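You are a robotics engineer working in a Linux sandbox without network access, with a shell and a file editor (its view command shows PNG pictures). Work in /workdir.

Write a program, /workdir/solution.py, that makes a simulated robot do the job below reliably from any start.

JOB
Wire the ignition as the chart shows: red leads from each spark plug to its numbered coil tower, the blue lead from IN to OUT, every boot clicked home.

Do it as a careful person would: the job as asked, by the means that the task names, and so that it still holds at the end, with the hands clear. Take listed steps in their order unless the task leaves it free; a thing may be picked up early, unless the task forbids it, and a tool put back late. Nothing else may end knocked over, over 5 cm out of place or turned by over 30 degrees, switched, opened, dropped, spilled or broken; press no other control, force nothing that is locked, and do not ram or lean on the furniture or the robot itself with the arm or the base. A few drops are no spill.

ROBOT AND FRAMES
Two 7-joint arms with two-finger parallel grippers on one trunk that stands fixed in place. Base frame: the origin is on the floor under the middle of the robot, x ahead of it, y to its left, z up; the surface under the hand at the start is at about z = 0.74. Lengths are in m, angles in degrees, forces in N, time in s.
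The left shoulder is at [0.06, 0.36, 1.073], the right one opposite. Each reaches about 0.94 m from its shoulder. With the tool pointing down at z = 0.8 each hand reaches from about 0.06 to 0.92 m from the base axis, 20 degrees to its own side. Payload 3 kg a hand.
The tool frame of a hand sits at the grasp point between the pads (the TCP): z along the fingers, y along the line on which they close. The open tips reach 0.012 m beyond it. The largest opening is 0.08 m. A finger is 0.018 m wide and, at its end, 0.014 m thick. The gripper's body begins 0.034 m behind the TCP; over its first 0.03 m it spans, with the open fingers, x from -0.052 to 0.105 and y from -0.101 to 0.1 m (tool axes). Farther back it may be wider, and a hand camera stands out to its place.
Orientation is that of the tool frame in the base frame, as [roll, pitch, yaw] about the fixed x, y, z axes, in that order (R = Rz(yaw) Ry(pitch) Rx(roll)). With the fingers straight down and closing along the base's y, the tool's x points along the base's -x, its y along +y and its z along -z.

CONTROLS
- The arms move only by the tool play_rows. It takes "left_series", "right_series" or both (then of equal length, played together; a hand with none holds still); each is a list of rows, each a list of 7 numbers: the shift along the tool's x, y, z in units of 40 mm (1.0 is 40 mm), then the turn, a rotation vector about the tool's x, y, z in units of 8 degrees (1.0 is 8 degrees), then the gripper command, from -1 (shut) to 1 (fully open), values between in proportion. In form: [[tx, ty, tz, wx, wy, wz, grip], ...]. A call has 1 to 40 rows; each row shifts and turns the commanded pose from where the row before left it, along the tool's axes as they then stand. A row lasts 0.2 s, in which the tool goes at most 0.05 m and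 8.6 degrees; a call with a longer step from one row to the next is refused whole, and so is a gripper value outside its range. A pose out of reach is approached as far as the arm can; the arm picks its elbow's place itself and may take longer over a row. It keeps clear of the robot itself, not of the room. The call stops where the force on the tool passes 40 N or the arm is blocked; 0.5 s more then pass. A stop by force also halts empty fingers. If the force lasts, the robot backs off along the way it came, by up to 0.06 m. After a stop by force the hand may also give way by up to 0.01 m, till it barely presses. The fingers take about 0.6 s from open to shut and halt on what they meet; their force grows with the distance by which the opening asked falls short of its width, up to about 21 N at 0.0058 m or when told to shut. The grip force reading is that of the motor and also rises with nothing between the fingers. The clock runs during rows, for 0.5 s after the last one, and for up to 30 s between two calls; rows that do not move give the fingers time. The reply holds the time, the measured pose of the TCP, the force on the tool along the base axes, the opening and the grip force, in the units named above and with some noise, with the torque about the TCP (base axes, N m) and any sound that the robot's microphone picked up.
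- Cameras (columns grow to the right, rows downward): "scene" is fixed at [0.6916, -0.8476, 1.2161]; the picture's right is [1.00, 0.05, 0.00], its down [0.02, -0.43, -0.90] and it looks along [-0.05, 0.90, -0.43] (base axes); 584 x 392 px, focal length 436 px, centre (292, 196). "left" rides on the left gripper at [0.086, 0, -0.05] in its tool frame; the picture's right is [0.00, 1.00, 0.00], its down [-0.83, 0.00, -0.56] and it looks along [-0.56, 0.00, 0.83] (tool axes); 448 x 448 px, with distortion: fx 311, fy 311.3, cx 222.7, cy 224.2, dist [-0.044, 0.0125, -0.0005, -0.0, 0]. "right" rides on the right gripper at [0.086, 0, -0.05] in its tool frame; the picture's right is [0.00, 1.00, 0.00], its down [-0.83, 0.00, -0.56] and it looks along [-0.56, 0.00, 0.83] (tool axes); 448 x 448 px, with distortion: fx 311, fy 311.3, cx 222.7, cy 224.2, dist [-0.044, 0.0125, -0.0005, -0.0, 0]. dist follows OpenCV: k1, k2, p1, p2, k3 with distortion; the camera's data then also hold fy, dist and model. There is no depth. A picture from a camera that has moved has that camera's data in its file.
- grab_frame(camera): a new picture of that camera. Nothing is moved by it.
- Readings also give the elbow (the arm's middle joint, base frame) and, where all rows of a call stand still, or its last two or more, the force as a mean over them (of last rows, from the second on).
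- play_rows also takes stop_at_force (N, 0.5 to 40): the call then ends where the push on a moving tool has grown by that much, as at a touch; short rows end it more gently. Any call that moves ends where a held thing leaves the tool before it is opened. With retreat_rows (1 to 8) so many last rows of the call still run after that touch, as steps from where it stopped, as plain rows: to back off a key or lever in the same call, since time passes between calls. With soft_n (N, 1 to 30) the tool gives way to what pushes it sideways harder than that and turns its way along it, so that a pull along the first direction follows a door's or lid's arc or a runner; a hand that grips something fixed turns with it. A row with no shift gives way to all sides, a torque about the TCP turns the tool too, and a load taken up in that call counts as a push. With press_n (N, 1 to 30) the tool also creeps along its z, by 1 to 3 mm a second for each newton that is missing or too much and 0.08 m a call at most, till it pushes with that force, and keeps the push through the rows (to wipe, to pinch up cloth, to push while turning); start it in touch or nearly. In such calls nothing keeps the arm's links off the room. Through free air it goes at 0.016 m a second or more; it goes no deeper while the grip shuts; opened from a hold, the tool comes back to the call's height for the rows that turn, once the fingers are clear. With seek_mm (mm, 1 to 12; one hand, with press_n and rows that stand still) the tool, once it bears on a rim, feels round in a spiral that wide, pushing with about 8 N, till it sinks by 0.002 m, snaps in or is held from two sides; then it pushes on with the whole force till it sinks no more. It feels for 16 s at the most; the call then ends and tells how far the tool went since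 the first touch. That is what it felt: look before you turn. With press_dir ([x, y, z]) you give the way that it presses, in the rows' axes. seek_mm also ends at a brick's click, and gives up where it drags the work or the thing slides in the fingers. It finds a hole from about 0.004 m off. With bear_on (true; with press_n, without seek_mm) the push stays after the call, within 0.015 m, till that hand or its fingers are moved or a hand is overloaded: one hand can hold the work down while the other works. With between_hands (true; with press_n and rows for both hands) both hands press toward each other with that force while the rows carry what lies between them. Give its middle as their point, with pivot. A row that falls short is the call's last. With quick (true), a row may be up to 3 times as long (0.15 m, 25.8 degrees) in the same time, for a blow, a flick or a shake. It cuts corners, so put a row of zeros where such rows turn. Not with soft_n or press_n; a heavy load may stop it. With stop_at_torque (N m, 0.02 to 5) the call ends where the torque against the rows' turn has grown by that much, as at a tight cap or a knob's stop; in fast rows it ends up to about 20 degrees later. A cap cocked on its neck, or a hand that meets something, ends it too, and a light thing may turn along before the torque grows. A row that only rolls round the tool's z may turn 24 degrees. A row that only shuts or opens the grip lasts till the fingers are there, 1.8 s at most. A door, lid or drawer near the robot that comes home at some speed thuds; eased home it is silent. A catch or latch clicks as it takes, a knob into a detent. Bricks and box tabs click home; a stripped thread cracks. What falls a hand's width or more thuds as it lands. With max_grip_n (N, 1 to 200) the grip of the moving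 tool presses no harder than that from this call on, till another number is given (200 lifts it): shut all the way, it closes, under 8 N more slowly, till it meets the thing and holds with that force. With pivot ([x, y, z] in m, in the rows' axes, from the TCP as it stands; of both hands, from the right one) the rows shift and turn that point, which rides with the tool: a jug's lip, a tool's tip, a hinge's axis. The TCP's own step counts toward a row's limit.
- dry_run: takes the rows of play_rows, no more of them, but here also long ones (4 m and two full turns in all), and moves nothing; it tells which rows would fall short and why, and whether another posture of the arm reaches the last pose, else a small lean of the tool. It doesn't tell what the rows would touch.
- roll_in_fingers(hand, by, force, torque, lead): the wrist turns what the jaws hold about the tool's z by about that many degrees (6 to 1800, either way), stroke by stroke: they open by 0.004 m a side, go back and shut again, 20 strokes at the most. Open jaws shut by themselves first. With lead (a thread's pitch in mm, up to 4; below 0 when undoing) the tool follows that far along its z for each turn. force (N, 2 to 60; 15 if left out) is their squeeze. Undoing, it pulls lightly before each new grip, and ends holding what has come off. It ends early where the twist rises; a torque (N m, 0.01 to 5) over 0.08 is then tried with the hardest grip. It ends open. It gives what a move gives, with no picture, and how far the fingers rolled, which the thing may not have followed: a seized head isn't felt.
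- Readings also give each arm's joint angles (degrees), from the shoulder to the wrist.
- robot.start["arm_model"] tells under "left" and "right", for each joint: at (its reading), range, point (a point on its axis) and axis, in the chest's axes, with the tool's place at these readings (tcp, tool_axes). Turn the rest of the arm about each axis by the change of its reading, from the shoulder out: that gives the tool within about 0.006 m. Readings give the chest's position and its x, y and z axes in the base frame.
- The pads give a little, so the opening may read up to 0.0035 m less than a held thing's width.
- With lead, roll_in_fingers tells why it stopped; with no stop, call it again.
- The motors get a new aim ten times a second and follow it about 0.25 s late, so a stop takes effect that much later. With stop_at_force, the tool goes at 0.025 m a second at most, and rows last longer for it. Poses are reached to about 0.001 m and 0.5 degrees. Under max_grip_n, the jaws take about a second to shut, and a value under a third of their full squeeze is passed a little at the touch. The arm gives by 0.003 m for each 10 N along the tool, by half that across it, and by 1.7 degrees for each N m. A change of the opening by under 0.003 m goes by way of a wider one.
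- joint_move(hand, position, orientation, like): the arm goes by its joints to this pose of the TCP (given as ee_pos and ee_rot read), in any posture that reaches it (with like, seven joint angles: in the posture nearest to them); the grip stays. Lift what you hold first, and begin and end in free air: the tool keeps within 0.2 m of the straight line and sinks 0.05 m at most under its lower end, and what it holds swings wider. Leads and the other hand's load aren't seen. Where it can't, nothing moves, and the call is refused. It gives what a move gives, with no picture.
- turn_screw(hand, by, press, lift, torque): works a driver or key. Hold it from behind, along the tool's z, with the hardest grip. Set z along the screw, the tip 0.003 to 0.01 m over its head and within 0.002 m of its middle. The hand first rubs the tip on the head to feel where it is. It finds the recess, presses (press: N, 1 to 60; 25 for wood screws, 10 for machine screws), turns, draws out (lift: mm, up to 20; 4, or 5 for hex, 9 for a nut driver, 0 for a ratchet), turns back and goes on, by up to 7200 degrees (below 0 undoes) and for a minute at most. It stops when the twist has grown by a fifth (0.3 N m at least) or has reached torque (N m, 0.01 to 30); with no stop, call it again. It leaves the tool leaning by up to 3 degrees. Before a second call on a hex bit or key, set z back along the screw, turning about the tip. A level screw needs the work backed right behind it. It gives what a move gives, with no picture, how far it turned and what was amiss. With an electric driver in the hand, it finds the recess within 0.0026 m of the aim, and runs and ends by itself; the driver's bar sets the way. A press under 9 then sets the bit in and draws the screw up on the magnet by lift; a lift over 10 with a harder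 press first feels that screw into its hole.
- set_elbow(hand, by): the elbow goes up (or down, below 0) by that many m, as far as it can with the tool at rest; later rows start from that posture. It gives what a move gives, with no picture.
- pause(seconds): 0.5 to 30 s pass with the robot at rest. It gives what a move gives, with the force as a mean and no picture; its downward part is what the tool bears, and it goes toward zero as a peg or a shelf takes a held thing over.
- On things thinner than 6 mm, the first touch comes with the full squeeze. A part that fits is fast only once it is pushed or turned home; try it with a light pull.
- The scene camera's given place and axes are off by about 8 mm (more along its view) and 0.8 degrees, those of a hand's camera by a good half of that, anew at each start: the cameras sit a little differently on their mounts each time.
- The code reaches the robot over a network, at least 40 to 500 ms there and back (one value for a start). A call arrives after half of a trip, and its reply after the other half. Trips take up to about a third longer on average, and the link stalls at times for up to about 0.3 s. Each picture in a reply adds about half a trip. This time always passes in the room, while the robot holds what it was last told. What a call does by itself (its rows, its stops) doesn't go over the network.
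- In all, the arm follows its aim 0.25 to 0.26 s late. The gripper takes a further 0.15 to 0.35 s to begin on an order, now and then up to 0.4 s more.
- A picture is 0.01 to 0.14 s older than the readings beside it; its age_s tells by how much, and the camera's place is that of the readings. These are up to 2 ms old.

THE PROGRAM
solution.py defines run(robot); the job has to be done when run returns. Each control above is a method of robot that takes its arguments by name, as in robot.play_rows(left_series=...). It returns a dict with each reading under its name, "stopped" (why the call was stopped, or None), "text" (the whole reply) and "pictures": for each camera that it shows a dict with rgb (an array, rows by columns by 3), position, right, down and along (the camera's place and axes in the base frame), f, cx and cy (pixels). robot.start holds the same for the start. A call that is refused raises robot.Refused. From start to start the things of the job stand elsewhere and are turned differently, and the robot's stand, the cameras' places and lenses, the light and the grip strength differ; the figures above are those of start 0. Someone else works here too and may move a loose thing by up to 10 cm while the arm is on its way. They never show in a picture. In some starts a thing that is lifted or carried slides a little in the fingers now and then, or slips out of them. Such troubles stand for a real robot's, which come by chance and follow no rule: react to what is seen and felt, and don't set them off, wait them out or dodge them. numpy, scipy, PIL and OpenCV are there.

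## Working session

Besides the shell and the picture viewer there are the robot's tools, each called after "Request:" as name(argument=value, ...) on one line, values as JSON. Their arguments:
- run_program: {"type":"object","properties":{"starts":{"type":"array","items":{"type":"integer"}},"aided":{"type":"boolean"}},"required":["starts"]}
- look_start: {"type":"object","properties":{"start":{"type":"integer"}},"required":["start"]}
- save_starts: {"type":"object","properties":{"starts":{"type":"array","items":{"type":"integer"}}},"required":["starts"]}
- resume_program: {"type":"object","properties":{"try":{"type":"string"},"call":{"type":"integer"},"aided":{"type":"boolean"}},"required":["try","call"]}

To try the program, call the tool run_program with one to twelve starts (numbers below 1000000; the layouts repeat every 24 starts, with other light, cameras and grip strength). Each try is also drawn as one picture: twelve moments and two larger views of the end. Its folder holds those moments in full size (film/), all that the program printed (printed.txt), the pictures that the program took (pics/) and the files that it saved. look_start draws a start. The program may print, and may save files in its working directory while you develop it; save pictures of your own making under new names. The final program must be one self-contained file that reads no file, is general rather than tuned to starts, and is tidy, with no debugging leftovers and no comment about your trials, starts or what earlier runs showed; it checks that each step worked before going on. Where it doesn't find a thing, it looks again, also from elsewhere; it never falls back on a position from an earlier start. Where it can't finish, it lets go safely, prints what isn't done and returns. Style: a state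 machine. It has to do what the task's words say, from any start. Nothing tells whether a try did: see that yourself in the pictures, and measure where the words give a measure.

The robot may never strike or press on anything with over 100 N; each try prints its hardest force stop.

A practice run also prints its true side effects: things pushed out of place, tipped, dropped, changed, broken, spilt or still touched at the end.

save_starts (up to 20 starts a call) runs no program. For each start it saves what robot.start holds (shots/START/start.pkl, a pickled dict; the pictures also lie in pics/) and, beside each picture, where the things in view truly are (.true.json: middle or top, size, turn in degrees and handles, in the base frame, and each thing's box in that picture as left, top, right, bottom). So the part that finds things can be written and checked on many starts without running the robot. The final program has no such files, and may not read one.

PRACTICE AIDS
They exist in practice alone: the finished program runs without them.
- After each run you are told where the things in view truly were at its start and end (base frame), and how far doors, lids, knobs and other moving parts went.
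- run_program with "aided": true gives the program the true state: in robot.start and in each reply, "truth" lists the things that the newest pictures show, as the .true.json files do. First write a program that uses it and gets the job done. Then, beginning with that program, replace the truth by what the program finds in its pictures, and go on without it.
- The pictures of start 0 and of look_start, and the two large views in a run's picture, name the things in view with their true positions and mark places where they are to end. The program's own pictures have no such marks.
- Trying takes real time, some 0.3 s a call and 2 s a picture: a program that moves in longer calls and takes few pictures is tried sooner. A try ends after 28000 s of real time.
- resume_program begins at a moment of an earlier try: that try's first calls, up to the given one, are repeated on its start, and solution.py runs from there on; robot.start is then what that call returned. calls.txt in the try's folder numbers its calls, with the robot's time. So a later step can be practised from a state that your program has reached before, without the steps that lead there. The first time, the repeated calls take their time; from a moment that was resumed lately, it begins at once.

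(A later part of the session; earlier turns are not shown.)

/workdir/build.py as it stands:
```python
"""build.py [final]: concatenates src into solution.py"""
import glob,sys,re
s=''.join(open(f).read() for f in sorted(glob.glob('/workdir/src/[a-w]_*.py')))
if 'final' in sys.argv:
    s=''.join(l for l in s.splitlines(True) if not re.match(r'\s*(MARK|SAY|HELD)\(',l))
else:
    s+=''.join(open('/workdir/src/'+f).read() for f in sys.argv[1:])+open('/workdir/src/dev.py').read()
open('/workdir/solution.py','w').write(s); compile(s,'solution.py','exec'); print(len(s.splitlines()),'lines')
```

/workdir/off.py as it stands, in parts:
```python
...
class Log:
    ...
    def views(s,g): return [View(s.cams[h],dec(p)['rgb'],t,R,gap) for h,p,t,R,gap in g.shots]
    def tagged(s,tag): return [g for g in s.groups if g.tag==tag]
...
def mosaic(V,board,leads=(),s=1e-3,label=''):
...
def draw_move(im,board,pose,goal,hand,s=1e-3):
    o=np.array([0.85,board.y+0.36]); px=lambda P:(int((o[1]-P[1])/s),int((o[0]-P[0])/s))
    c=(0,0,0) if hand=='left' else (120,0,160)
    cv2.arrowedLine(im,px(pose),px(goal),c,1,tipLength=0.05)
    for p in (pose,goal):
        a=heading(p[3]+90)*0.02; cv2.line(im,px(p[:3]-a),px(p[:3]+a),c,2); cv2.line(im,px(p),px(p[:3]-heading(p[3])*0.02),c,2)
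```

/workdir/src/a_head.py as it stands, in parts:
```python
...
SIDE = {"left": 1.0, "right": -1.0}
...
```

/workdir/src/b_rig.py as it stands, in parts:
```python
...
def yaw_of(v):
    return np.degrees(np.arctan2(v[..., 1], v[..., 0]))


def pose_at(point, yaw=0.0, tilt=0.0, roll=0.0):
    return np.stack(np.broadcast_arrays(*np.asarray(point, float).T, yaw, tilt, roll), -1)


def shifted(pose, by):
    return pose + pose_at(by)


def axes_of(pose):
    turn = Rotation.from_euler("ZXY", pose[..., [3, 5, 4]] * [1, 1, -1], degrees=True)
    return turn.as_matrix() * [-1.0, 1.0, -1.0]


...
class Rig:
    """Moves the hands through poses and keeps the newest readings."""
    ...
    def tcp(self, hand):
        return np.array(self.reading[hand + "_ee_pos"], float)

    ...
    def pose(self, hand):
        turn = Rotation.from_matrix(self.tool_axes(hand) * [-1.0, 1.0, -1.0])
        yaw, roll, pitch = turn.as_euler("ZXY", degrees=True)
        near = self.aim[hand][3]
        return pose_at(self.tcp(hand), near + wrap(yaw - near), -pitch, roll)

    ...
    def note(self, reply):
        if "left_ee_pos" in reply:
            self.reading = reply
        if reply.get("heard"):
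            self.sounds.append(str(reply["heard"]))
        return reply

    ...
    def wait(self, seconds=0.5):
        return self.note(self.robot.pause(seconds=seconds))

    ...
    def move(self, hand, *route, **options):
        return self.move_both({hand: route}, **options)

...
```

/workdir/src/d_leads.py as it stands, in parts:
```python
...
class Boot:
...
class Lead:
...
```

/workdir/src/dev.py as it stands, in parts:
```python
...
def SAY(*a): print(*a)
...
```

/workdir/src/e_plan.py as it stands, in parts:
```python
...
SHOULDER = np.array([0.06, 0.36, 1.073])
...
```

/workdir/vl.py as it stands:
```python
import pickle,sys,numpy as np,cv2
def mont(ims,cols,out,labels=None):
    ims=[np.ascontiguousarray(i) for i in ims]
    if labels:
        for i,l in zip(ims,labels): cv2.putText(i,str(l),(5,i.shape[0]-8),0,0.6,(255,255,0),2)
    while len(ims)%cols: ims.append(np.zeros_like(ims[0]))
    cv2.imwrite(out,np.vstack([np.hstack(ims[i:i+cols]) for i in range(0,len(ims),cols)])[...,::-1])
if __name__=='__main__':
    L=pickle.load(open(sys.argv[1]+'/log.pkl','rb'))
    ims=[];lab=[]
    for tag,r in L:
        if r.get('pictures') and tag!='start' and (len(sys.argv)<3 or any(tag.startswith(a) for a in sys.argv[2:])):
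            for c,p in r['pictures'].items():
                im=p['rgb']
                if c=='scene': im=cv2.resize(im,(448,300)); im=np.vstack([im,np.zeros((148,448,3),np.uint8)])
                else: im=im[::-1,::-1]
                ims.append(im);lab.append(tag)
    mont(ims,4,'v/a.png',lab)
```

```bash
cd /workdir
grep -h -E "^  (in|push|push2|behind|pre) |^rim|PLUG" runs/008_start{0,4,15}/printed.txt | cut -c1-60 | sed 's/(0\..*//' | tr '\n' ' ' | sed 's/> /\n/g' | sed 's/  */ /g' | grep pre; grep -h "true-held" runs/008_*/printed.txt | grep -v shut| awk '{$1="";print}' | tr -d '[]' | awk '{if ($2>3||$2<-3||$4>1.2||$4<-1.2||$5>1||$5<-1) print}'
cat > vs.py <<'E'
"""vs.py run first last: survey mosaics with moves"""
from off import *
def leads_of(data):
    return [Lead(tuple(Boot(*e) for e in ends),p,c,m) for ends,p,c,m in data]
def surveys(L):
    out=[]
    for g in L.groups:
        if g.tag=='survey': out.append(types.SimpleNamespace(g=g,leads=[],move=None))
        elif g.tag=='leads': out[-1].leads=leads_of(g.data)
        elif g.tag=='move' and out[-1].move is None: out[-1].move=g.data
    return out
if __name__=='__main__':
    L=Log(sys.argv[1]); S=surveys(L); ims=[]
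    a,b=(int(sys.argv[2]),int(sys.argv[3])) if len(sys.argv)>2 else (0,99)
    sc=0.002 if min(b,len(S))-a>3 else 0.0014
    for i,s in list(enumerate(S))[a:b+1]:
        im=mosaic(L.views(s.g),L.board,s.leads,s=sc,label='%d %s'%(i,s.move['kind'] if s.move else ''))
        if s.move: draw_move(im,L.board,s.move['pose'],s.move['goal'],s.move['hand'],s=sc)
        ims.append(im)
    mont(ims,2,'v/a.png')
E
python vs.py 008_start0
```

```text
right blue PLUG9 pre [ 0.2 -0.4 0.2 -0.1 0.3 -0.1] in 1.0 [-4. 3.4 -1.9] push -4.3 [-18.8 1.3 1.1] ['snap'] 
right blue PLUG8 pre [ 0.3 -0.5 0.6 0.3 0.2 0. ] in 0.3 [-0.7 1.7 -3.9] push -2.9 [ 3.3 3.8 -4.2] ['snap'] 
left red PLUG3 pre [ 3.2 0.9 -1. 0.1 0. 0.3] in -0.7 [ 3.8 -2.7 0.7] push -0.8 [-2.3 -0.1 2.7] ['snap'] 
right red PLUG5 pre [ 0.4 -3. -2.3 -0.3 0. -0.3] in 9.8 [1.4 3.8 1.1] rim 
right red PLUG5 pre [-0.4 -2.7 -1.1 -0.2 -0.2 -0. ] in 10.5 [0.4 2.7 0.7] rim 
right red PLUG5 pre [ 0.1 -1.8 -1. -0.5 -0.1 -0.4] in 0.6 [-2.2 3.8 -1. ] push -0.7 [ 0.5 3.8 -0.7] ['snap'] 
right red PLUG5 pre [-1.1 -2.6 0.7 -0. 0. 0.1] in 0.6 [-1.7 3.2 -2.8] push -1.3 [-2.6 1.5 -0.3] ['snap'] 
left red PLUG3 pre [ 0.6 3. -1.7 -0.2 -0.2 0.2] in 6.2 [ 1.8 -3. -0.2] push -3.3 [-20.4 1.5 3.7] ['snap'] 
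right red PLUG7 pre [ 2.3 -1.1 1.1 -0.1 0.6 0.1] in -1.7 [-1.5 1.5 -4.3] push -3.4 [-2.6 0.9 -5. ] ['snap'] 
left red PLUG2 pre [-0.6 0.2 1.2 0.4 0. -0.2] in 0.9 [ 0.8 -1.7 -0.8] push -0.8 [-0.2 0.3 -1.3] ['snap'] 
right red PLUG4 pre [ 4.7 0.8 4.1 -0.3 0.5 -0.1] in 14.7 [-0.2 -1.1 -2.7] rim 
right red PLUG4 pre [-0.6 -0.4 0.5 -0.3 0.2 0. ] in 1.4 [-0.5 2.2 -1.1] push -2.8 [-18.8 0.7 0.6] ['snap'] 
left red PLUG0 pre [ 0. 0.3 -1.8 0.1 -0.1 -0.3] in 11.8 [-1.3 -0.9 -0.1] rim 
right blue PLUG8 pre [ 0.3 -0.2 0.3 -0.1 -0.1 0. ] in 0.4 [-1.5 3.2 -1.1] push -3.1 [-22.7 1.3 3.2] ['snap'] 
right blue PLUG9 pre [ 0.4 0.4 0.5 -0.1 -0.1 0. ] in 0.0 [-1. 0.9 -3.7] push -4.6 [-22.2 1.3 0.2] ['snap'] 
left red PLUG3 pre [ 0.3 1.2 -0.5 0. 0.1 -0.1] in 0.4 [-1.5 -1.1 1.2] push -1.5 [-3.5 1.1 2.3] ['snap'] 
right red PLUG5 pre [-1.3 0. 1.2 0. -0.1 0.1] in 2.3 [-1.2 0.3 -2.5] push -3.4 [-18.2 -1. -1.8] ['snap'] 
right red PLUG7 pre [ 1. -0.2 -0.3 0.2 -0.2 -0.1] in 0.9 [-0.9 0.5 -0.4] push 0.6 [-0.7 2.4 -1.5] ['snap'] 
 true-held -4.9 0.1 0.4 1
 true-held -3.3 -0.1 0.2 0
 true-held -3.5 0. 0.6 1
 true-held -4.8 -0. 0.3 1
 true-held -2.5 -0. 1.  -2
 true-held -2.9 -0.4 1.8 -2
 true-held -3.3 -0. 1.1 0
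 true-held -3.4 -0.2 0.7 0
 true-held -3.6 -0.4 -0.1 1
 true-held -3.7 -0.1 -0.2 0
 true-held -2.2 0.2 2.1 -5
 true-held -2.6 -0.1 2.5 -5
 true-held -3.2 0.1 1.5 0
```

View /workdir/v/a.png

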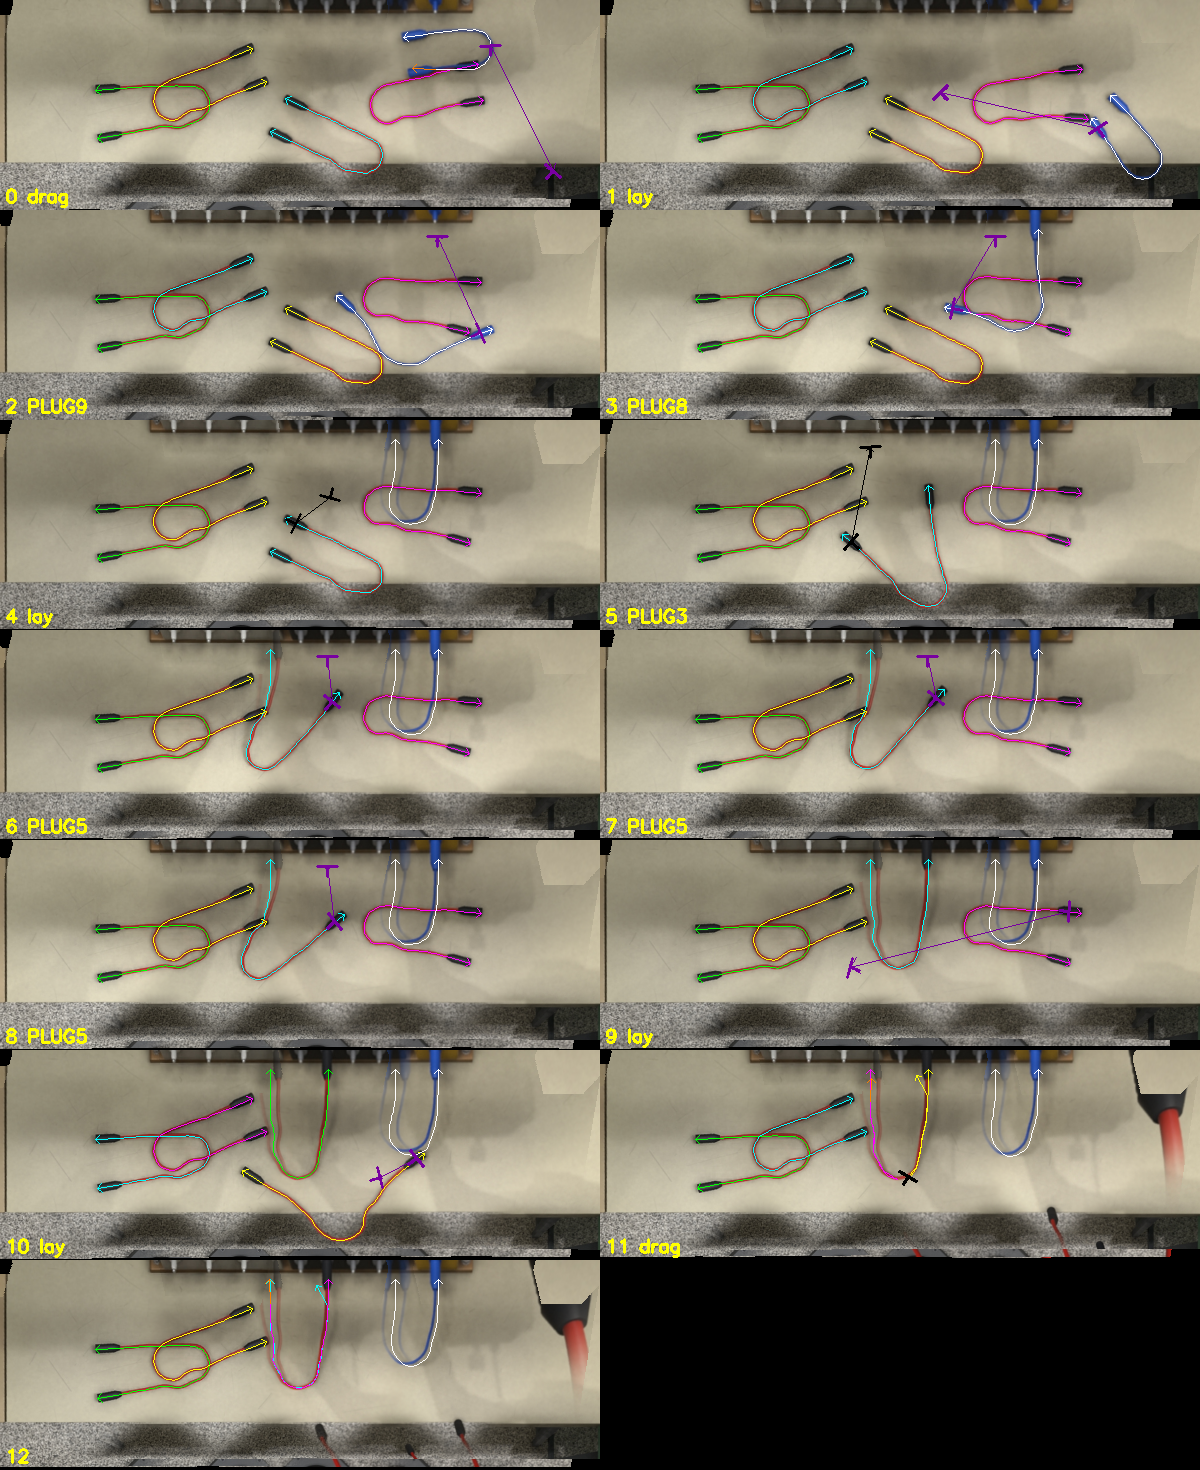

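```bash
cd /workdir && cat > t1.py <<'E'
from off import *
L=Log('008_start0')
h=L.tagged('hover'); S=L.tagged('survey')
ims=[L.views(h[10])[0].rgb.astype(np.uint8),L.views(S[11])[1].rgb.astype(np.uint8),L.views(S[11])[3].rgb.astype(np.uint8)]
mont([i[::-1,::-1] for i in ims],3,'v/b.png')
def calls(L,a,b,hand):
    for n,k,d in L.L[a:b]:
        if n=='play_rows': print(len(k.get(hand+'_series',[])),d['t'],d[hand+'_ee_pos'],d[hand+'_ee_rot'],d[hand+'_ft_force'],d[hand+'_finger_gap'],d[hand+'_joint angles'],(d['stopped'] or '')[:100],[e[:150] for e in d['extra'] if e])
calls(L,h[10].i,S[11].i,'right')
print([t for t in h[10].truth.values() if t['centre'][1]<-0.2])
L=Log('008_start15'); S=L.tagged('survey'); M=L.tagged('move'); calls(L,M[22].i,S[23].i,'left')
L=Log('008_start4'); S=L.tagged('survey'); M=L.tagged('move'); calls(L,M[25].i,S[26].i,'left')
E
python t1.py; python vs.py 008_start4 0 15; grep -E "^(>|left|right|S)" runs/008_start4/printed.txt | head -42 | cut -c1-120
```

```text
16 522.1 [0.6344, -0.2681, 0.757] [179.4, 0.3, 129.1] [1.2, 0.4, 1.2] 0.0365 [3.6, 36.9, 4.9, 118.4, -7.1, 24.3, 64.8] stopped in row 15 (right hand): the force on the tool changed by as much as was asked; the commanded ["stopped in row 15 (right hand): the force on the tool changed by as much as was asked; the commanded pose now lies on the row's line, as far along as "]
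1 526.1 [0.6361, -0.268, 0.7585] [179.0, 0.5, 128.9] [7.6, 1.3, 2.7] 0.0078 [3.6, 36.8, 4.9, 118.4, -7.0, 23.9, 65.0]  []
1 528.6 [0.6375, -0.2675, 0.7595] [178.6, 0.6, 128.7] [-0.5, 0.9, 0.3] 0.0203 [3.7, 36.7, 4.9, 118.4, -6.9, 23.6, 65.1]  []
7 530.6 [0.6338, -0.2683, 0.8892] [179.4, 0.5, 129.2] [0.2, 0.3, 0.8] 0.0202 [2.6, 20.0, 6.6, 121.2, -3.9, 38.2, 62.6]  []
[{'name': 'black lead boot', 'centre': [0.629, -0.262, 0.749], 'size': [0.018, 0.017, 0.048], 'yaw': -143.0, 'tilt': 90, 'foot_top_z': [0.74, 0.757]}, {'name': 'blue lead boot', 'centre': [0.788, -0.224, 0.795], 'size': [0.018, 0.017, 0.048], 'yaw': -90.0, 'tilt': 90, 'foot_top_z': [0.783, 0.807]}, {'name': 'blue lead boot', 'centre': [0.788, -0.309, 0.795], 'size': [0.018, 0.017, 0.048], 'yaw': -90.0, 'tilt': 90, 'foot_top_z': [0.786, 0.804]}]
0 943.3 [0.5248, 0.0146, 0.9937] [-179.9, 4.1, -179.9] [0.3, 0.9, -1.1] 0.0799 [143.5, -63.2, -86.9, 114.9, -68.4, 80.7, 78.0]  []
20 946.0 [0.5722, -0.0468, 0.9324] [179.8, -6.0, 121.1] [0.9, -0.2, -0.2] 0.0366 [163.6, -78.1, -90.8, 91.2, -76.6, 94.8, 15.8]  ['left hand out of reach, approached as far as the arm can: row 10 (row 10: joint 1 at its end (1 is at the shoulder); short by 0.011 m and 6.0 degrees)']
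1 947.0 [0.5721, -0.0468, 0.9325] [179.8, -5.9, 121.2] [-0.4, -0.3, -0.4] 0.0366 [163.6, -78.0, -90.8, 91.2, -76.6, 94.7, 15.9]  []
0 1226.1 [0.6482, 0.4263, 1.0452] [-179.8, -22.4, -179.8] [0.0, 0.1, -0.7] 0.0798 [121.4, -70.2, -84.5, 82.6, -59.7, 117.3, 30.0]  []
15 1229.9 [0.6803, 0.0267, 0.8428] [-179.8, -0.5, 178.0] [1.2, -0.4, -0.1] 0.0196 [158.9, -82.5, -100.3, 83.5, -80.7, 80.8, 58.9]  []
16 1234.4 [0.6788, 0.0264, 0.7832] [-179.8, -0.5, 178.0] [-0.6, -0.3, 1.7] 0.0196 [160.1, -86.1, -104.5, 82.2, -83.5, 76.3, 59.0]  []
6 1236.4 [0.6803, 0.0266, 0.9032] [-179.8, -0.5, 178.0] [-0.5, 0.2, -0.6] 0.0196 [158.4, -78.7, -96.4, 83.4, -77.5, 85.2, 58.6]  []
S0 t=49 r[1.06,0.94]c13/m9 r[0.98,0.93]c13/m9 r[0.86,0.86]c15/m9 r[0.95,0.93]c17/m9 b[0.96,0.90]c19/m8
> right red PLUG5 (0.677 0.062 0.755 y67 t18) op36 c0.1 -> (0.796 -0.040 0.795 y0 t18)
S1 t=108 r[0.97,0.95]c14/m9 r[1.05,0.94]c14/m9 r[P5,0.86]c15/m9 r[0.97,0.95]c18/m9 b[0.94,0.89]c19/m7
> left red PLUG3 (0.613 0.098 0.755 y75 t13) op36 c0.3 -> (0.796 0.075 0.795 y0 t13)
S2 t=163 r[P3,P5]c12/m99 r[1.06,0.95]c13/m9 r[0.95,0.94]c14/m9 r[0.95,0.94]c18/m9 b[0.96,0.85]c18/m8
> left red drag (0.749 0.355 0.752 y-79 t0) op20 c4.6 -> (0.574 0.455 0.757 y-30 t0)
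S3 t=208 r[P3,P5]c12/m99 r[0.96,0.90]c16/m9 r[1.00,0.96]c16/m9 r[0.95,0.93]c18/m9 b[0.96,0.89]c19/m8
> left red lay (0.636 0.275 0.755 y-48 t13) op23 c2.1 -> (0.615 -0.105 0.756 y-90 t13)
S4 t=254 r[P3,P5]c12/m99 r[0.96,0.91]c14/m9 r[0.99,0.96]c15/m9 r[0.95,0.93]c17/m9 b[0.96,0.91]c19/m8
> left red drag (0.673 0.146 0.752 y15 t0) op20 c1.8 -> (0.548 0.071 0.757 y23 t0)
S5 t=298 r[P3,P5]c12/m99 r[0.97,0.94]c14/m9 r[1.00,0.97]c15/m9 r[0.97,0.95]c17/m9 b[0.96,0.86]c20/m7
> right red PLUG7 (0.638 -0.081 0.755 y-14 t13) op36 c0.0 -> (0.796 -0.130 0.795 y0 t13)
S6 t=350 r[P3,P5]c11/m99 r[P7,0.90]c13/m9 r[0.99,0.96]c15/m10 r[0.96,0.94]c18/m9 b[0.95,0.86]c17/m9
> left red PLUG2 (0.627 0.095 0.755 y79 t13) op36 c1.3 -> (0.796 0.135 0.795 y0 t13)
S7 t=404 r[P3,P5]c12/m15 r[P2,P7]c13/m15 r[0.99,0.96]c15/m9 r[0.95,0.94]c18/m9 b[0.93,0.91]c18/m8
> left red lay (0.656 0.376 0.755 y-58 t-13) op36 c1.2 -> (0.615 -0.085 0.756 y-225 t-13)
S8 t=456 r[P3,P5]c12/m14 r[0.98,0.97]c13/m9 r[P2,P7]c13/m14 r[0.96,0.94]c17/m9 b[0.95,0.91]c19/m7
> right red PLUG4 (0.615 -0.080 0.756 y-25 t23) op36 c0.4 -> (0.796 0.005 0.795 y0 t23)
S9 t=511 r[P3,P5]c12/m16 r[P2,P7]c12/m16 r[0.90,0.87]c14/m8 r[0.96,0.94]c17/m9 b[0.96,0.87]c20/m7
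> right red PLUG4 (0.670 0.012 0.756 y10 t23) op23 c1.3 -> (0.796 0.005 0.795 y0 t23)
S10 t=565 r[P3,P5]c11/m8 r[P2,P7]c13/m13 r[P4,0.93]c13/m8 r[0.97,0.96]c18/m9 b[0.95,0.89]c18/m8
> left red PLUG0 (0.617 0.191 0.755 y-76 t-13) op36 c0.6 -> (0.796 0.255 0.795 y-180 t-13)
S11 t=626 r[P3,P5]c11/m9 r[P4,0.79]c13/m8 r[P2,P7]c13/m9 r[0.95,0.92]c17/m9 b[0.96,0.87]c19/m7
> left red drag (0.676 0.145 0.752 y-3 t0) op20 c0.4 -> (0.576 0.170 0.757 y-15 t0)
S12 t=670 r[P3,P5]c11/m6 r[P2,P7]c12/m13 r[P4,0.67]c13/m6 r[0.96,0.94]c18/m9 b[0.96,0.91]c19/m8
> left red drag (0.635 0.103 0.752 y-27 t0) op20 c0.5 -> (0.560 0.178 0.757 y-44 t0)
S13 t=714 r[P3,P5]c12/m0 r[P2,P7]c13/m1 r[0.97,0.96]c17/m9 r[P4,0.00]c23/m0 b[0.96,0.90]c18/m9
> left red drag (0.668 0.023 0.774 y0 t0) op20 c12.8 -> (0.718 0.023 0.757 y14 t0)
S14 t=755 r[P3,P5]c11/m13 r[P2,P7]c12/m13 r[0.94,0.93]c17/m9 r[P4,0.00]c26/m1 b[0.93,0.89]c20/m7
> left red drag (0.683 0.032 0.774 y15 t0) op20 c9.0 -> (0.683 0.007 0.757 y-19 t0)
S15 t=798 r[P3,P5]c11/m13 r[P2,P7]c13/m13 r[0.96,0.94]c18/m9 r[P4,0.00]c26/m2 b[0.91,0.87]c19/m8
> left red drag (0.683 0.028 0.774 y20 t0) op20 c8.9 -> (0.708 0.003 0.757 y-8 t0)
S16 t=840 r[P3,P5]c11/m13 r[P2,P7]c13/m13 r[0.97,0.95]c18/m9 r[P4,0.00]c29/m1 b[0.96,0.90]c20/m7
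> left red drag (0.685 0.021 0.774 y-4 t0) op20 c8.1 -> (0.685 0.021 0.757 y-4 t0)
S17 t=882 r[P3,P5]c12/m11 r[P2,P7]c13/m11 r[0.98,0.96]c17/m9 r[P4,0.00]c28/m1 b[0.94,0.88]c19/m8
> left red drag (0.685 0.020 0.771 y1 t0) op20 c8.1 -> (0.685 0.020 0.757 y1 t0)
S18 t=925 r[P3,P5]c11/m13 r[P2,P7]c12/m13 r[0.97,0.96]c18/m9 r[P4,0.00]c27/m2 b[0.94,0.88]c19/m8
> left red drag (0.687 0.022 0.771 y-1 t0) op20 c10.5 -> (0.712 0.022 0.757 y0 t0)
S19 t=967 r[P3,P5]c12/m14 r[P2,P7]c13/m14 r[0.98,0.96]c17/m9 r[P4,0.00]c28/m1 b[0.94,0.90]c19/m8
> left red drag (0.687 0.024 0.769 y2 t0) op20 c8.8 -> (0.712 0.024 0.757 y2 t0)
S20 t=1010 r[P3,P5]c11/m14 r[P2,P7]c13/m14 r[0.96,0.95]c17/m9 r[P4,0.00]c28/m0 b[0.94,0.91]c19/m7
> left red drag (0.681 0.025 0.772 y4 t0) op20 c9.1 -> (0.706 0.025 0.757 y6 t0)
```

View /workdir/v/b.png

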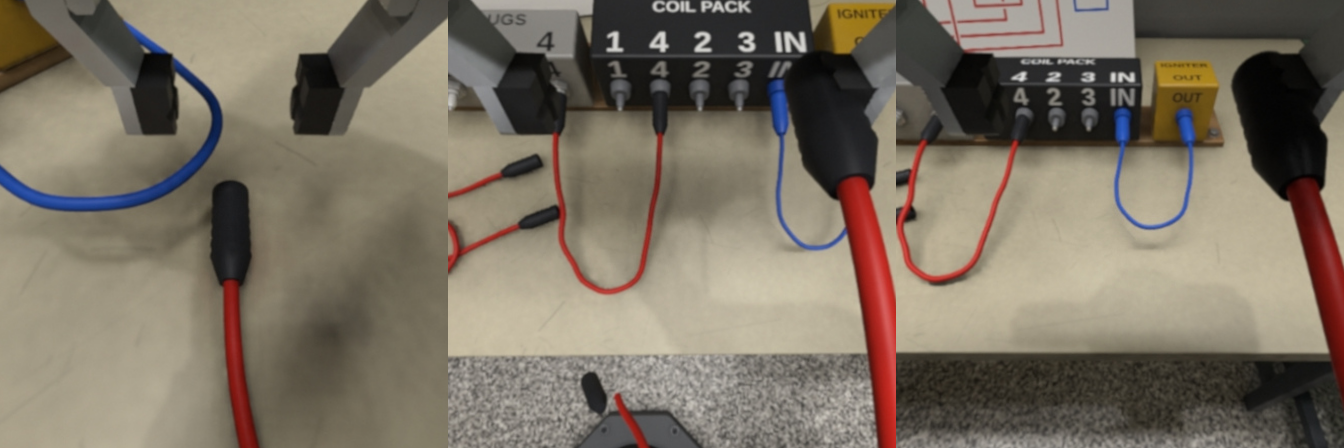

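View /workdir/v/a.png

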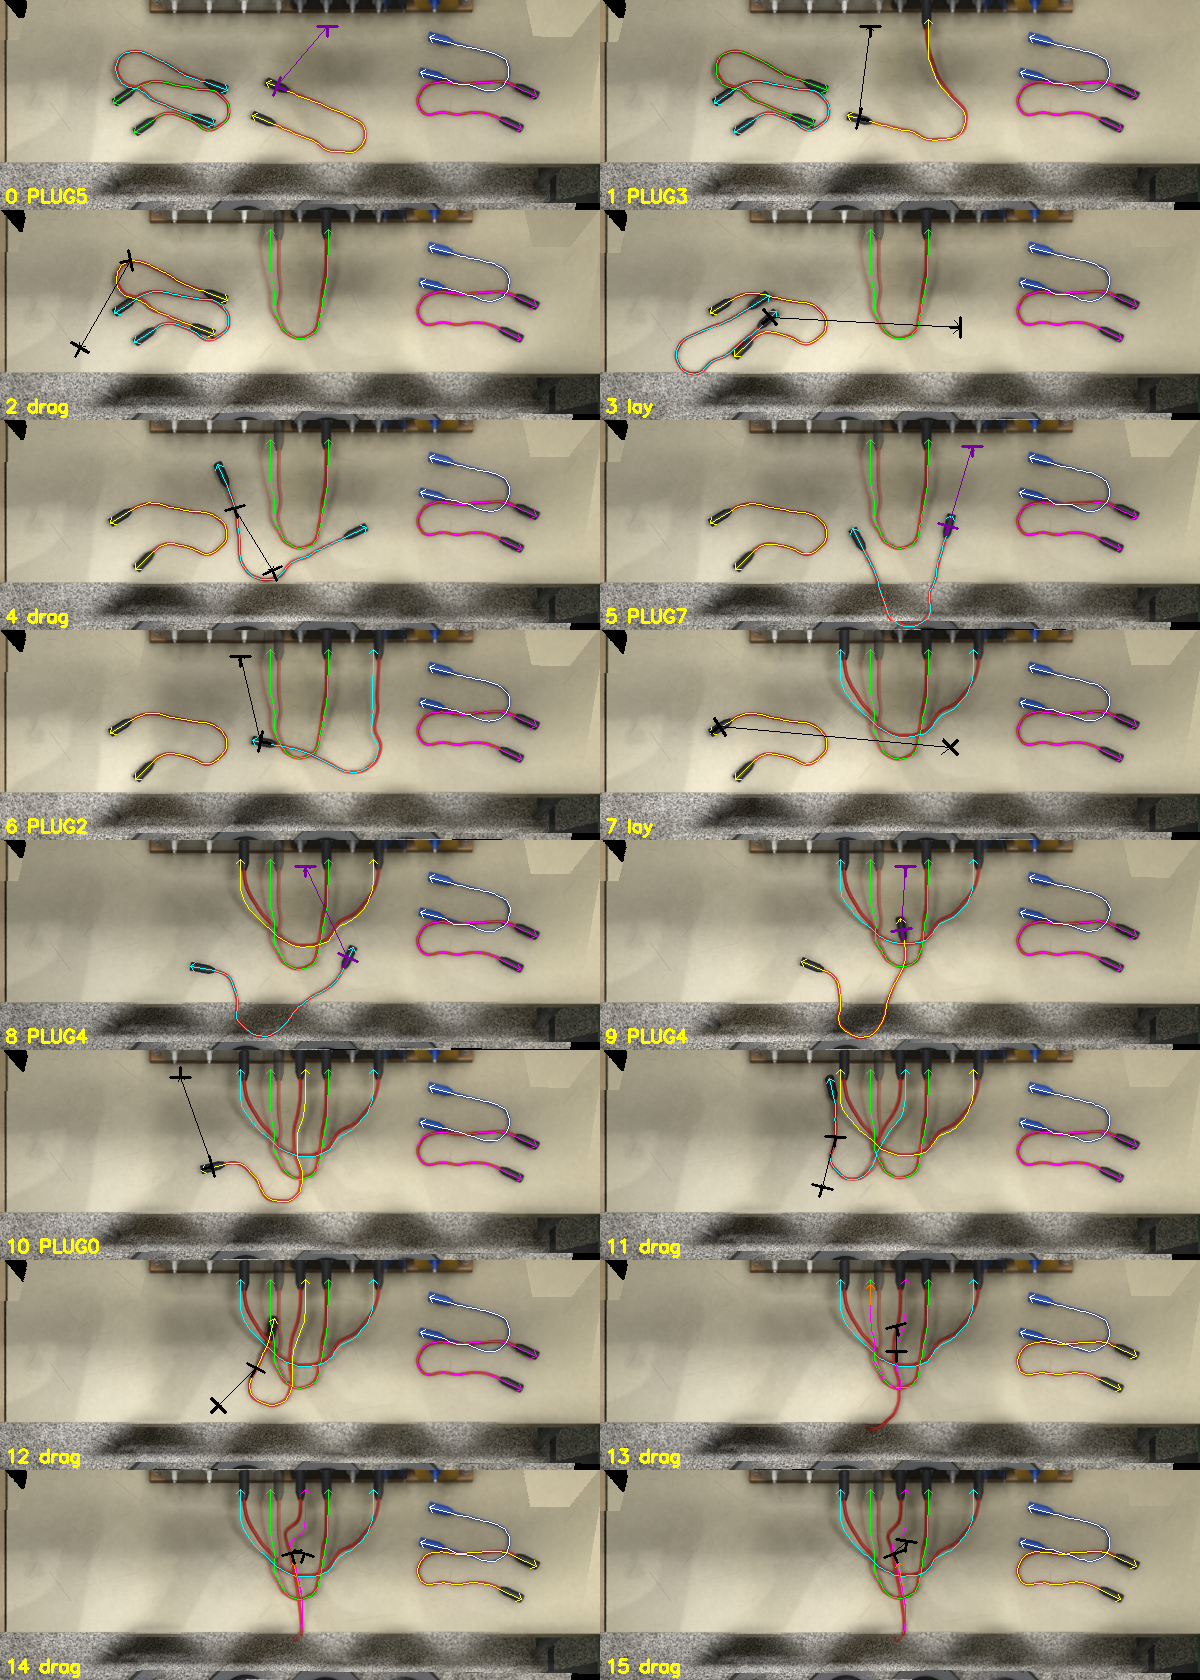

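```bash
cd /workdir && cat >> off.py <<'E'
def calls(L,a,b,hand,joints=False):
    for i,(n,k,d) in enumerate(L.L[a:b],a):
        if n!='mark' and hand+'_ee_pos' in d: print('#%d'%sum(e[0]!='mark' for e in L.L[1:i+1]),n[:5],len(k.get(hand+'_series',[])),d['t'],d[hand+'_ee_pos'],d[hand+'_ft_force'],d[hand+'_finger_gap'],np.round(d[hand+'_joint angles']) if joints else '',(d['stopped'] or '')[:70],d.get('heard') or '',[e[:130] for e in d['extra'] if e and not e.startswith(('stopped','heard'))] or '')
E
cat > t1.py <<'E'
from off import *
for r in (0,4):
    L=Log('008_start%d'%r)
    for g in L.tagged('held'):
        if g.data[0]=='pre':
            h=g.shots[0][0]; d=L.L[g.i-1][2]; print(h,d[h+'_ee_pos'],np.round(d[h+'_joint angles']),[e[:100] for e in d['extra'] if e])
S=L.tagged('survey'); M=L.tagged('move'); calls(L,S[11].i-6,S[11].i,'left');calls(L,S[13].i-5,S[13].i,'left')
L=Log('008_start8'); S=L.tagged('survey'); calls(L,S[4].i-5,S[4].i,'left'); print([(d['t'],d['heard']) for n,k,d in L.L if n!='mark' and d.get('heard')])
L=Log('008_start0'); S=L.tagged('survey'); calls(L,S[11].i-4,S[11].i-2,'right')
E
python t1.py; python vs.py 008_start8
```

```text
right [0.7619, -0.3099, 0.8019] [ 11.  44.  -7. 100.   8.  23.  -1.] []
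right [0.7677, -0.225, 0.8027] [ 32.  49. -23.  94.  28.  29.  -5.] []
left [0.7655, 0.0264, 0.7999] [ 35.  56. -12.  79.   1.  29.  30.] []
right [0.7626, -0.0925, 0.798] [ 43.  56. -27.  84.  28.  35.   8.] []
right [0.7615, -0.0922, 0.8] [ 36.  51. -17.  92.   8.  17.  21.] []
right [0.7614, -0.0913, 0.7997] [26. 52. -6. 85. -2. 32. 25.] []
right [0.7581, -0.0421, 0.8021] [ 41.  55. -19.  84.  13.  28.  21.] []
left [0.7636, 0.0785, 0.7987] [ 22.  53.   1.  83. -10.  33.  30.] []
right [0.7652, -0.1306, 0.8025] [ 36.  52. -20.  89.  20.  30.   8.] []
left [0.7655, 0.1357, 0.8016] [22. 49. -4. 89. -2. 30. 21.] []
right [0.7687, 0.0063, 0.8093] [ 43.  58. -19.  78.   5.  26.  32.] []
right [0.76, 0.0051, 0.803] [ 42.  57. -17.  80.   2.  25.  33.] []
left [0.7598, 0.2558, 0.7988] [  -6.   46.   15.   98.  -28.   27. -152.] []
#298 play_ 6 600.4 [0.7608, 0.2561, 0.8012] [-1.2, -0.5, 0.4] 0.0173    
#299 play_ 11 603.4 [0.6639, 0.2553, 0.7822] [0.7, 0.0, 1.2] 0.0173    
#300 play_ 8 605.8 [0.6652, 0.255, 0.7576] [0.1, -0.4, -0.2] 0.0173    
#301 play_ 1 607.2 [0.6652, 0.255, 0.7576] [0.6, 0.7, -1.4] 0.0287    
#302 play_ 7 609.5 [0.664, 0.2559, 0.8913] [-0.5, 0.0, 0.2] 0.0283   thud 
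#340 play_ 1 692.1 [0.6353, 0.1022, 0.7539] [0.0, 0.5, -0.1] 0.0053    
#341 play_ 8 694.5 [0.5597, 0.1784, 0.785] [1.9, -1.9, 0.1] 0.0053    
#342 play_ 8 697.0 [0.561, 0.1774, 0.7591] [0.9, -0.1, -1.1] 0.0053    
#343 play_ 1 698.4 [0.561, 0.1773, 0.759] [-0.3, -0.7, -0.6] 0.0196    
#344 play_ 7 700.6 [0.5596, 0.1772, 0.8903] [1.8, -0.5, -0.9] 0.0196    
#107 play_ 1 232.3 [0.6598, 0.0613, 0.7523] [0.6, 0.4, 0.0] 0.0058    
#108 play_ 7 234.6 [0.5847, 0.0612, 0.7818] [2.3, -0.1, -0.7] 0.0058    
#109 play_ 8 237.1 [0.585, 0.0615, 0.7568] [1.2, 0.1, 0.8] 0.0058    
#110 play_ 1 238.6 [0.5851, 0.0615, 0.7568] [0.4, 0.3, 0.4] 0.0196    
#111 play_ 7 240.9 [0.5854, 0.0606, 0.8889] [1.4, -1.1, 0.0] 0.0198    
[(190.3, 'snap'), (245.4, 'pop, thud')]
#290 play_ 16 522.1 [0.6344, -0.2681, 0.757] [1.2, 0.4, 1.2] 0.0365  stopped in row 15 (right hand): the force on the tool changed by as mu  
#291 play_ 1 526.1 [0.6361, -0.268, 0.7585] [7.6, 1.3, 2.7] 0.0078    
```

View /workdir/v/a.png

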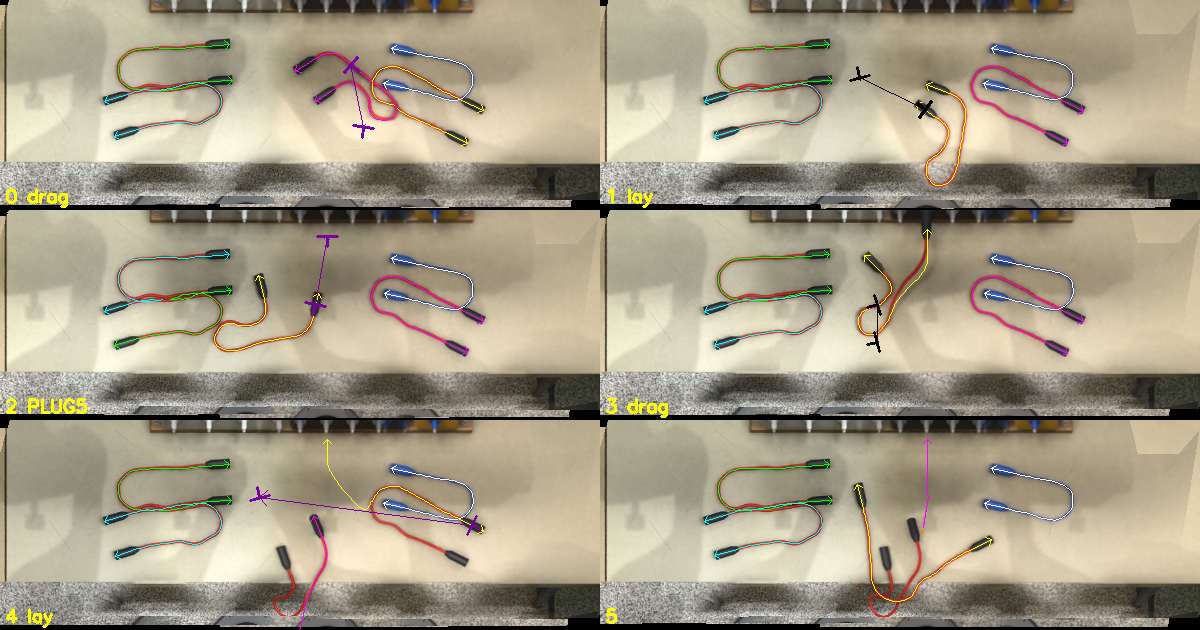

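```bash
cd /workdir
grep -n -E "^(289|290|291|292)\b" runs/008_start0/calls.txt | cut -c1-100; head -3 runs/008_start0/calls.txt | cut -c1-100
cat > src/x_settle.py <<'E'

def run(robot):
    rig = Rig(robot)
    def e(h): return np.round((rig.tcp(h) - goal[:3]) * 1e3, 1)
    def jm(h, pose):
        az = yaw_of(pose[:3] - SHOULDER * [1, SIDE[h], 1]); t = rig.reading['t']
        rig.note(robot.joint_move(hand=h, position=pose[:3].tolist(), orientation=Rotation.from_matrix(axes_of(pose)).as_euler('xyz', degrees=True).tolist(), like=[-SIDE[h] * az, 20, 0, 110, 0, 45, SIDE[h] * (pose[3] - az)]))
        rig.aim[h] = pose
        print('jm', round(rig.reading['t'] - t, 1), np.round(rig.reading[h + '_joint angles']), np.round((rig.pose(h) - pose) * [1e3, 1e3, 1e3, 1, 1, 1], 1))
    jm('left', pose_at([0.47, 0.46, 1.02]))
    h = 'right'
    for k, (y, tilt) in enumerate(((-0.09, 23), (0.005, 23), (-0.09, 13), (-0.13, 13), (0.005, 23), (-0.09, 23))):
        jm(h, pose_at([0.62, -0.1, 0.91], (-40, 200, 90)[k % 3], tilt))
        goal = pose_at([0.75, y, 0.82], 0, tilt)
        rig.move(h, shifted(goal, [-0.02, 0, 0.05]), step=0.025)
        rig.move(h, shifted(goal, [-0.005, 0, 0]), goal, step=0.015, rest=2); out = [e(h)]
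        for i in range(3):
            if k < 3: rig.wait(0.5)
            else: rig.move(h, goal, rest=1)
            out.append(e(h))
        print(*out)
        out = []
        for i in range(3):
            goal = shifted(goal, [0.007, 0, 0]); rig.move(h, goal, step=0.0015, stop_at_force=6); out.append(e(h))
        print('   fwd', *out)
E
python build.py x_settle.py
```

```text
289:289 518.3 s grab_frame
290:290 522.1 s play_rows
291:291 526.1 s play_rows
292:292 528.6 s play_rows
1 0.1 s grab_frame
2 0.3 s grab_frame
3 2.8 s play_rows
1366 lines
```

Request:
run_program(starts=[0], aided=true)

```text
start 0: the program ran to its end; ended at 117 s after 57 calls; force stops 0; side effects: none; picture: runs/009_start0/film.png
truly, at the start (base frame, m): red lead middle [0.638, 0.23, 0.748]; black lead boot middle [0.579, 0.347, 0.749], turned 11.0 degrees; black lead boot middle [0.673, 0.351, 0.75], turned 3.0 degrees; red lead middle [0.56, -0.119, 0.744]; black lead boot middle [0.579, 0.005, 0.749], turned -26.0 degrees; black lead boot middle [0.644, -0.026, 0.749], turned -25.0 degrees; red lead middle [0.656, -0.255, 0.744]; black lead boot middle [0.647, -0.377, 0.749], turned -171.0 degrees; black lead boot middle [0.718, -0.366, 0.749], turned -171.0 degrees; red lead middle [0.668, 0.18, 0.744]; black lead boot middle [0.68, 0.056, 0.749], turned -158.0 degrees; black lead boot middle [0.746, 0.084, 0.749], turned -157.0 degrees; blue lead middle [0.754, -0.362, 0.751]; blue lead boot middle [0.708, -0.275, 0.749], turned 10.0 degrees; blue lead boot middle [0.779, -0.263, 0.749], turned 10.0 degrees
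truly, at the end (base frame, m): red lead middle [0.638, 0.23, 0.748]; black lead boot middle [0.579, 0.347, 0.749], turned 11.0 degrees; black lead boot middle [0.673, 0.351, 0.75], turned 3.0 degrees; red lead middle [0.56, -0.119, 0.744]; black lead boot middle [0.579, 0.005, 0.749], turned -26.0 degrees; black lead boot middle [0.644, -0.026, 0.749], turned -25.0 degrees; red lead middle [0.656, -0.255, 0.744]; black lead boot middle [0.647, -0.377, 0.749], turned -171.0 degrees; black lead boot middle [0.718, -0.366, 0.749], turned -171.0 degrees; red lead middle [0.668, 0.18, 0.744]; black lead boot middle [0.68, 0.056, 0.749], turned -158.0 degrees; black lead boot middle [0.746, 0.084, 0.749], turned -157.0 degrees; blue lead middle [0.754, -0.362, 0.751]; blue lead boot middle [0.708, -0.275, 0.749], turned 10.0 degrees; blue lead boot middle [0.779, -0.263, 0.749], turned 10.0 degrees; wiring chart middle [1.079, -0.029, 0.873], turned -82.0 degrees
jm 2.6 [-13. -18.  -0. 146.   0.  52. -14.] [ 0.9 -0.2  0.  -0.2 -0.  -0.2]
jm 2.6 [ 48.  22. -20. 118. -25.  35.  89.] [ 0.1  0.   0.3  0.   0.2 -0.2]
[-0.1 -0.1 -0.3] [-0.1 -0.1 -0.4] [-0.1 -0.1 -0.4] [-0.1 -0.2 -0.4]
   fwd [-0.5  0.1 -0.4] [-0.7  0.1  0.2] [-1.  -0.2  0.1]
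jm 5.8 [  19.   36.    7.   88.   -2.   79. -174.] [-0.2  0.3  0.3  0.1 -0.1  0. ]
[ 0.5  0.4 -0.3] [ 0.4  0.5 -0.2] [ 0.4  0.5 -0.3] [ 0.4  0.5 -0.3]
   fwd [-0.3  0.5  0.2] [-0.4  0.   0.1] [-0.9  0.3  0.2]
jm 3.0 [ 14.  22.   9. 116.  14.  38. -78.] [-0.2 -0.5 -0.2  0.  -0.1  0.1]
[-0.8  0.4  0.1] [-0.8  0.4  0.1] [-0.8  0.4  0.1] [-0.8  0.4  0.1]
   fwd [ 0.2 -0.3 -0.1] [ 0.1  0.2 -0.7] [-0.1 -0.1 -0.3]
jm 2.2 [ 38.  22. -12. 116. -12.  37.  76.] [-0.2 -0.1 -0.5  0.2 -0.1  0.3]
[0.2 0.2 0. ] [0.2 0.2 0.1] [0.2 0.2 0.1] [0.2 0.2 0.1]
   fwd [-0.3  0.2 -0.5] [ 0.6 -0.2 -0.2] [-0.2 -0.1 -0.3]
jm 5.5 [  19.   36.    7.   88.   -2.   79. -174.] [ 0.4  0.3  0.2 -0.1 -0.1 -0.2]
[0.1 0.1 0.1] [0.  0.2 0.2] [0.  0.2 0.2] [0.  0.2 0.2]
   fwd [-0.5  0.3  0.1] [-0.8  0.5  0.2] [-0.4  0.5  0.1]
jm 3.2 [  3.  22.  20. 118.  25.  35. -90.] [-0.3  0.1 -0.4  0.2  0.1  0.1]
[-0.5  0.1 -0.1] [-0.5  0.1  0. ] [-0.5  0.1  0. ] [-0.5  0.1  0. ]
   fwd [-0.2  0.1  0. ] [-0.8  0.4  0.2] [-1.   0.4  0.3]
real 51 cpu 0
```

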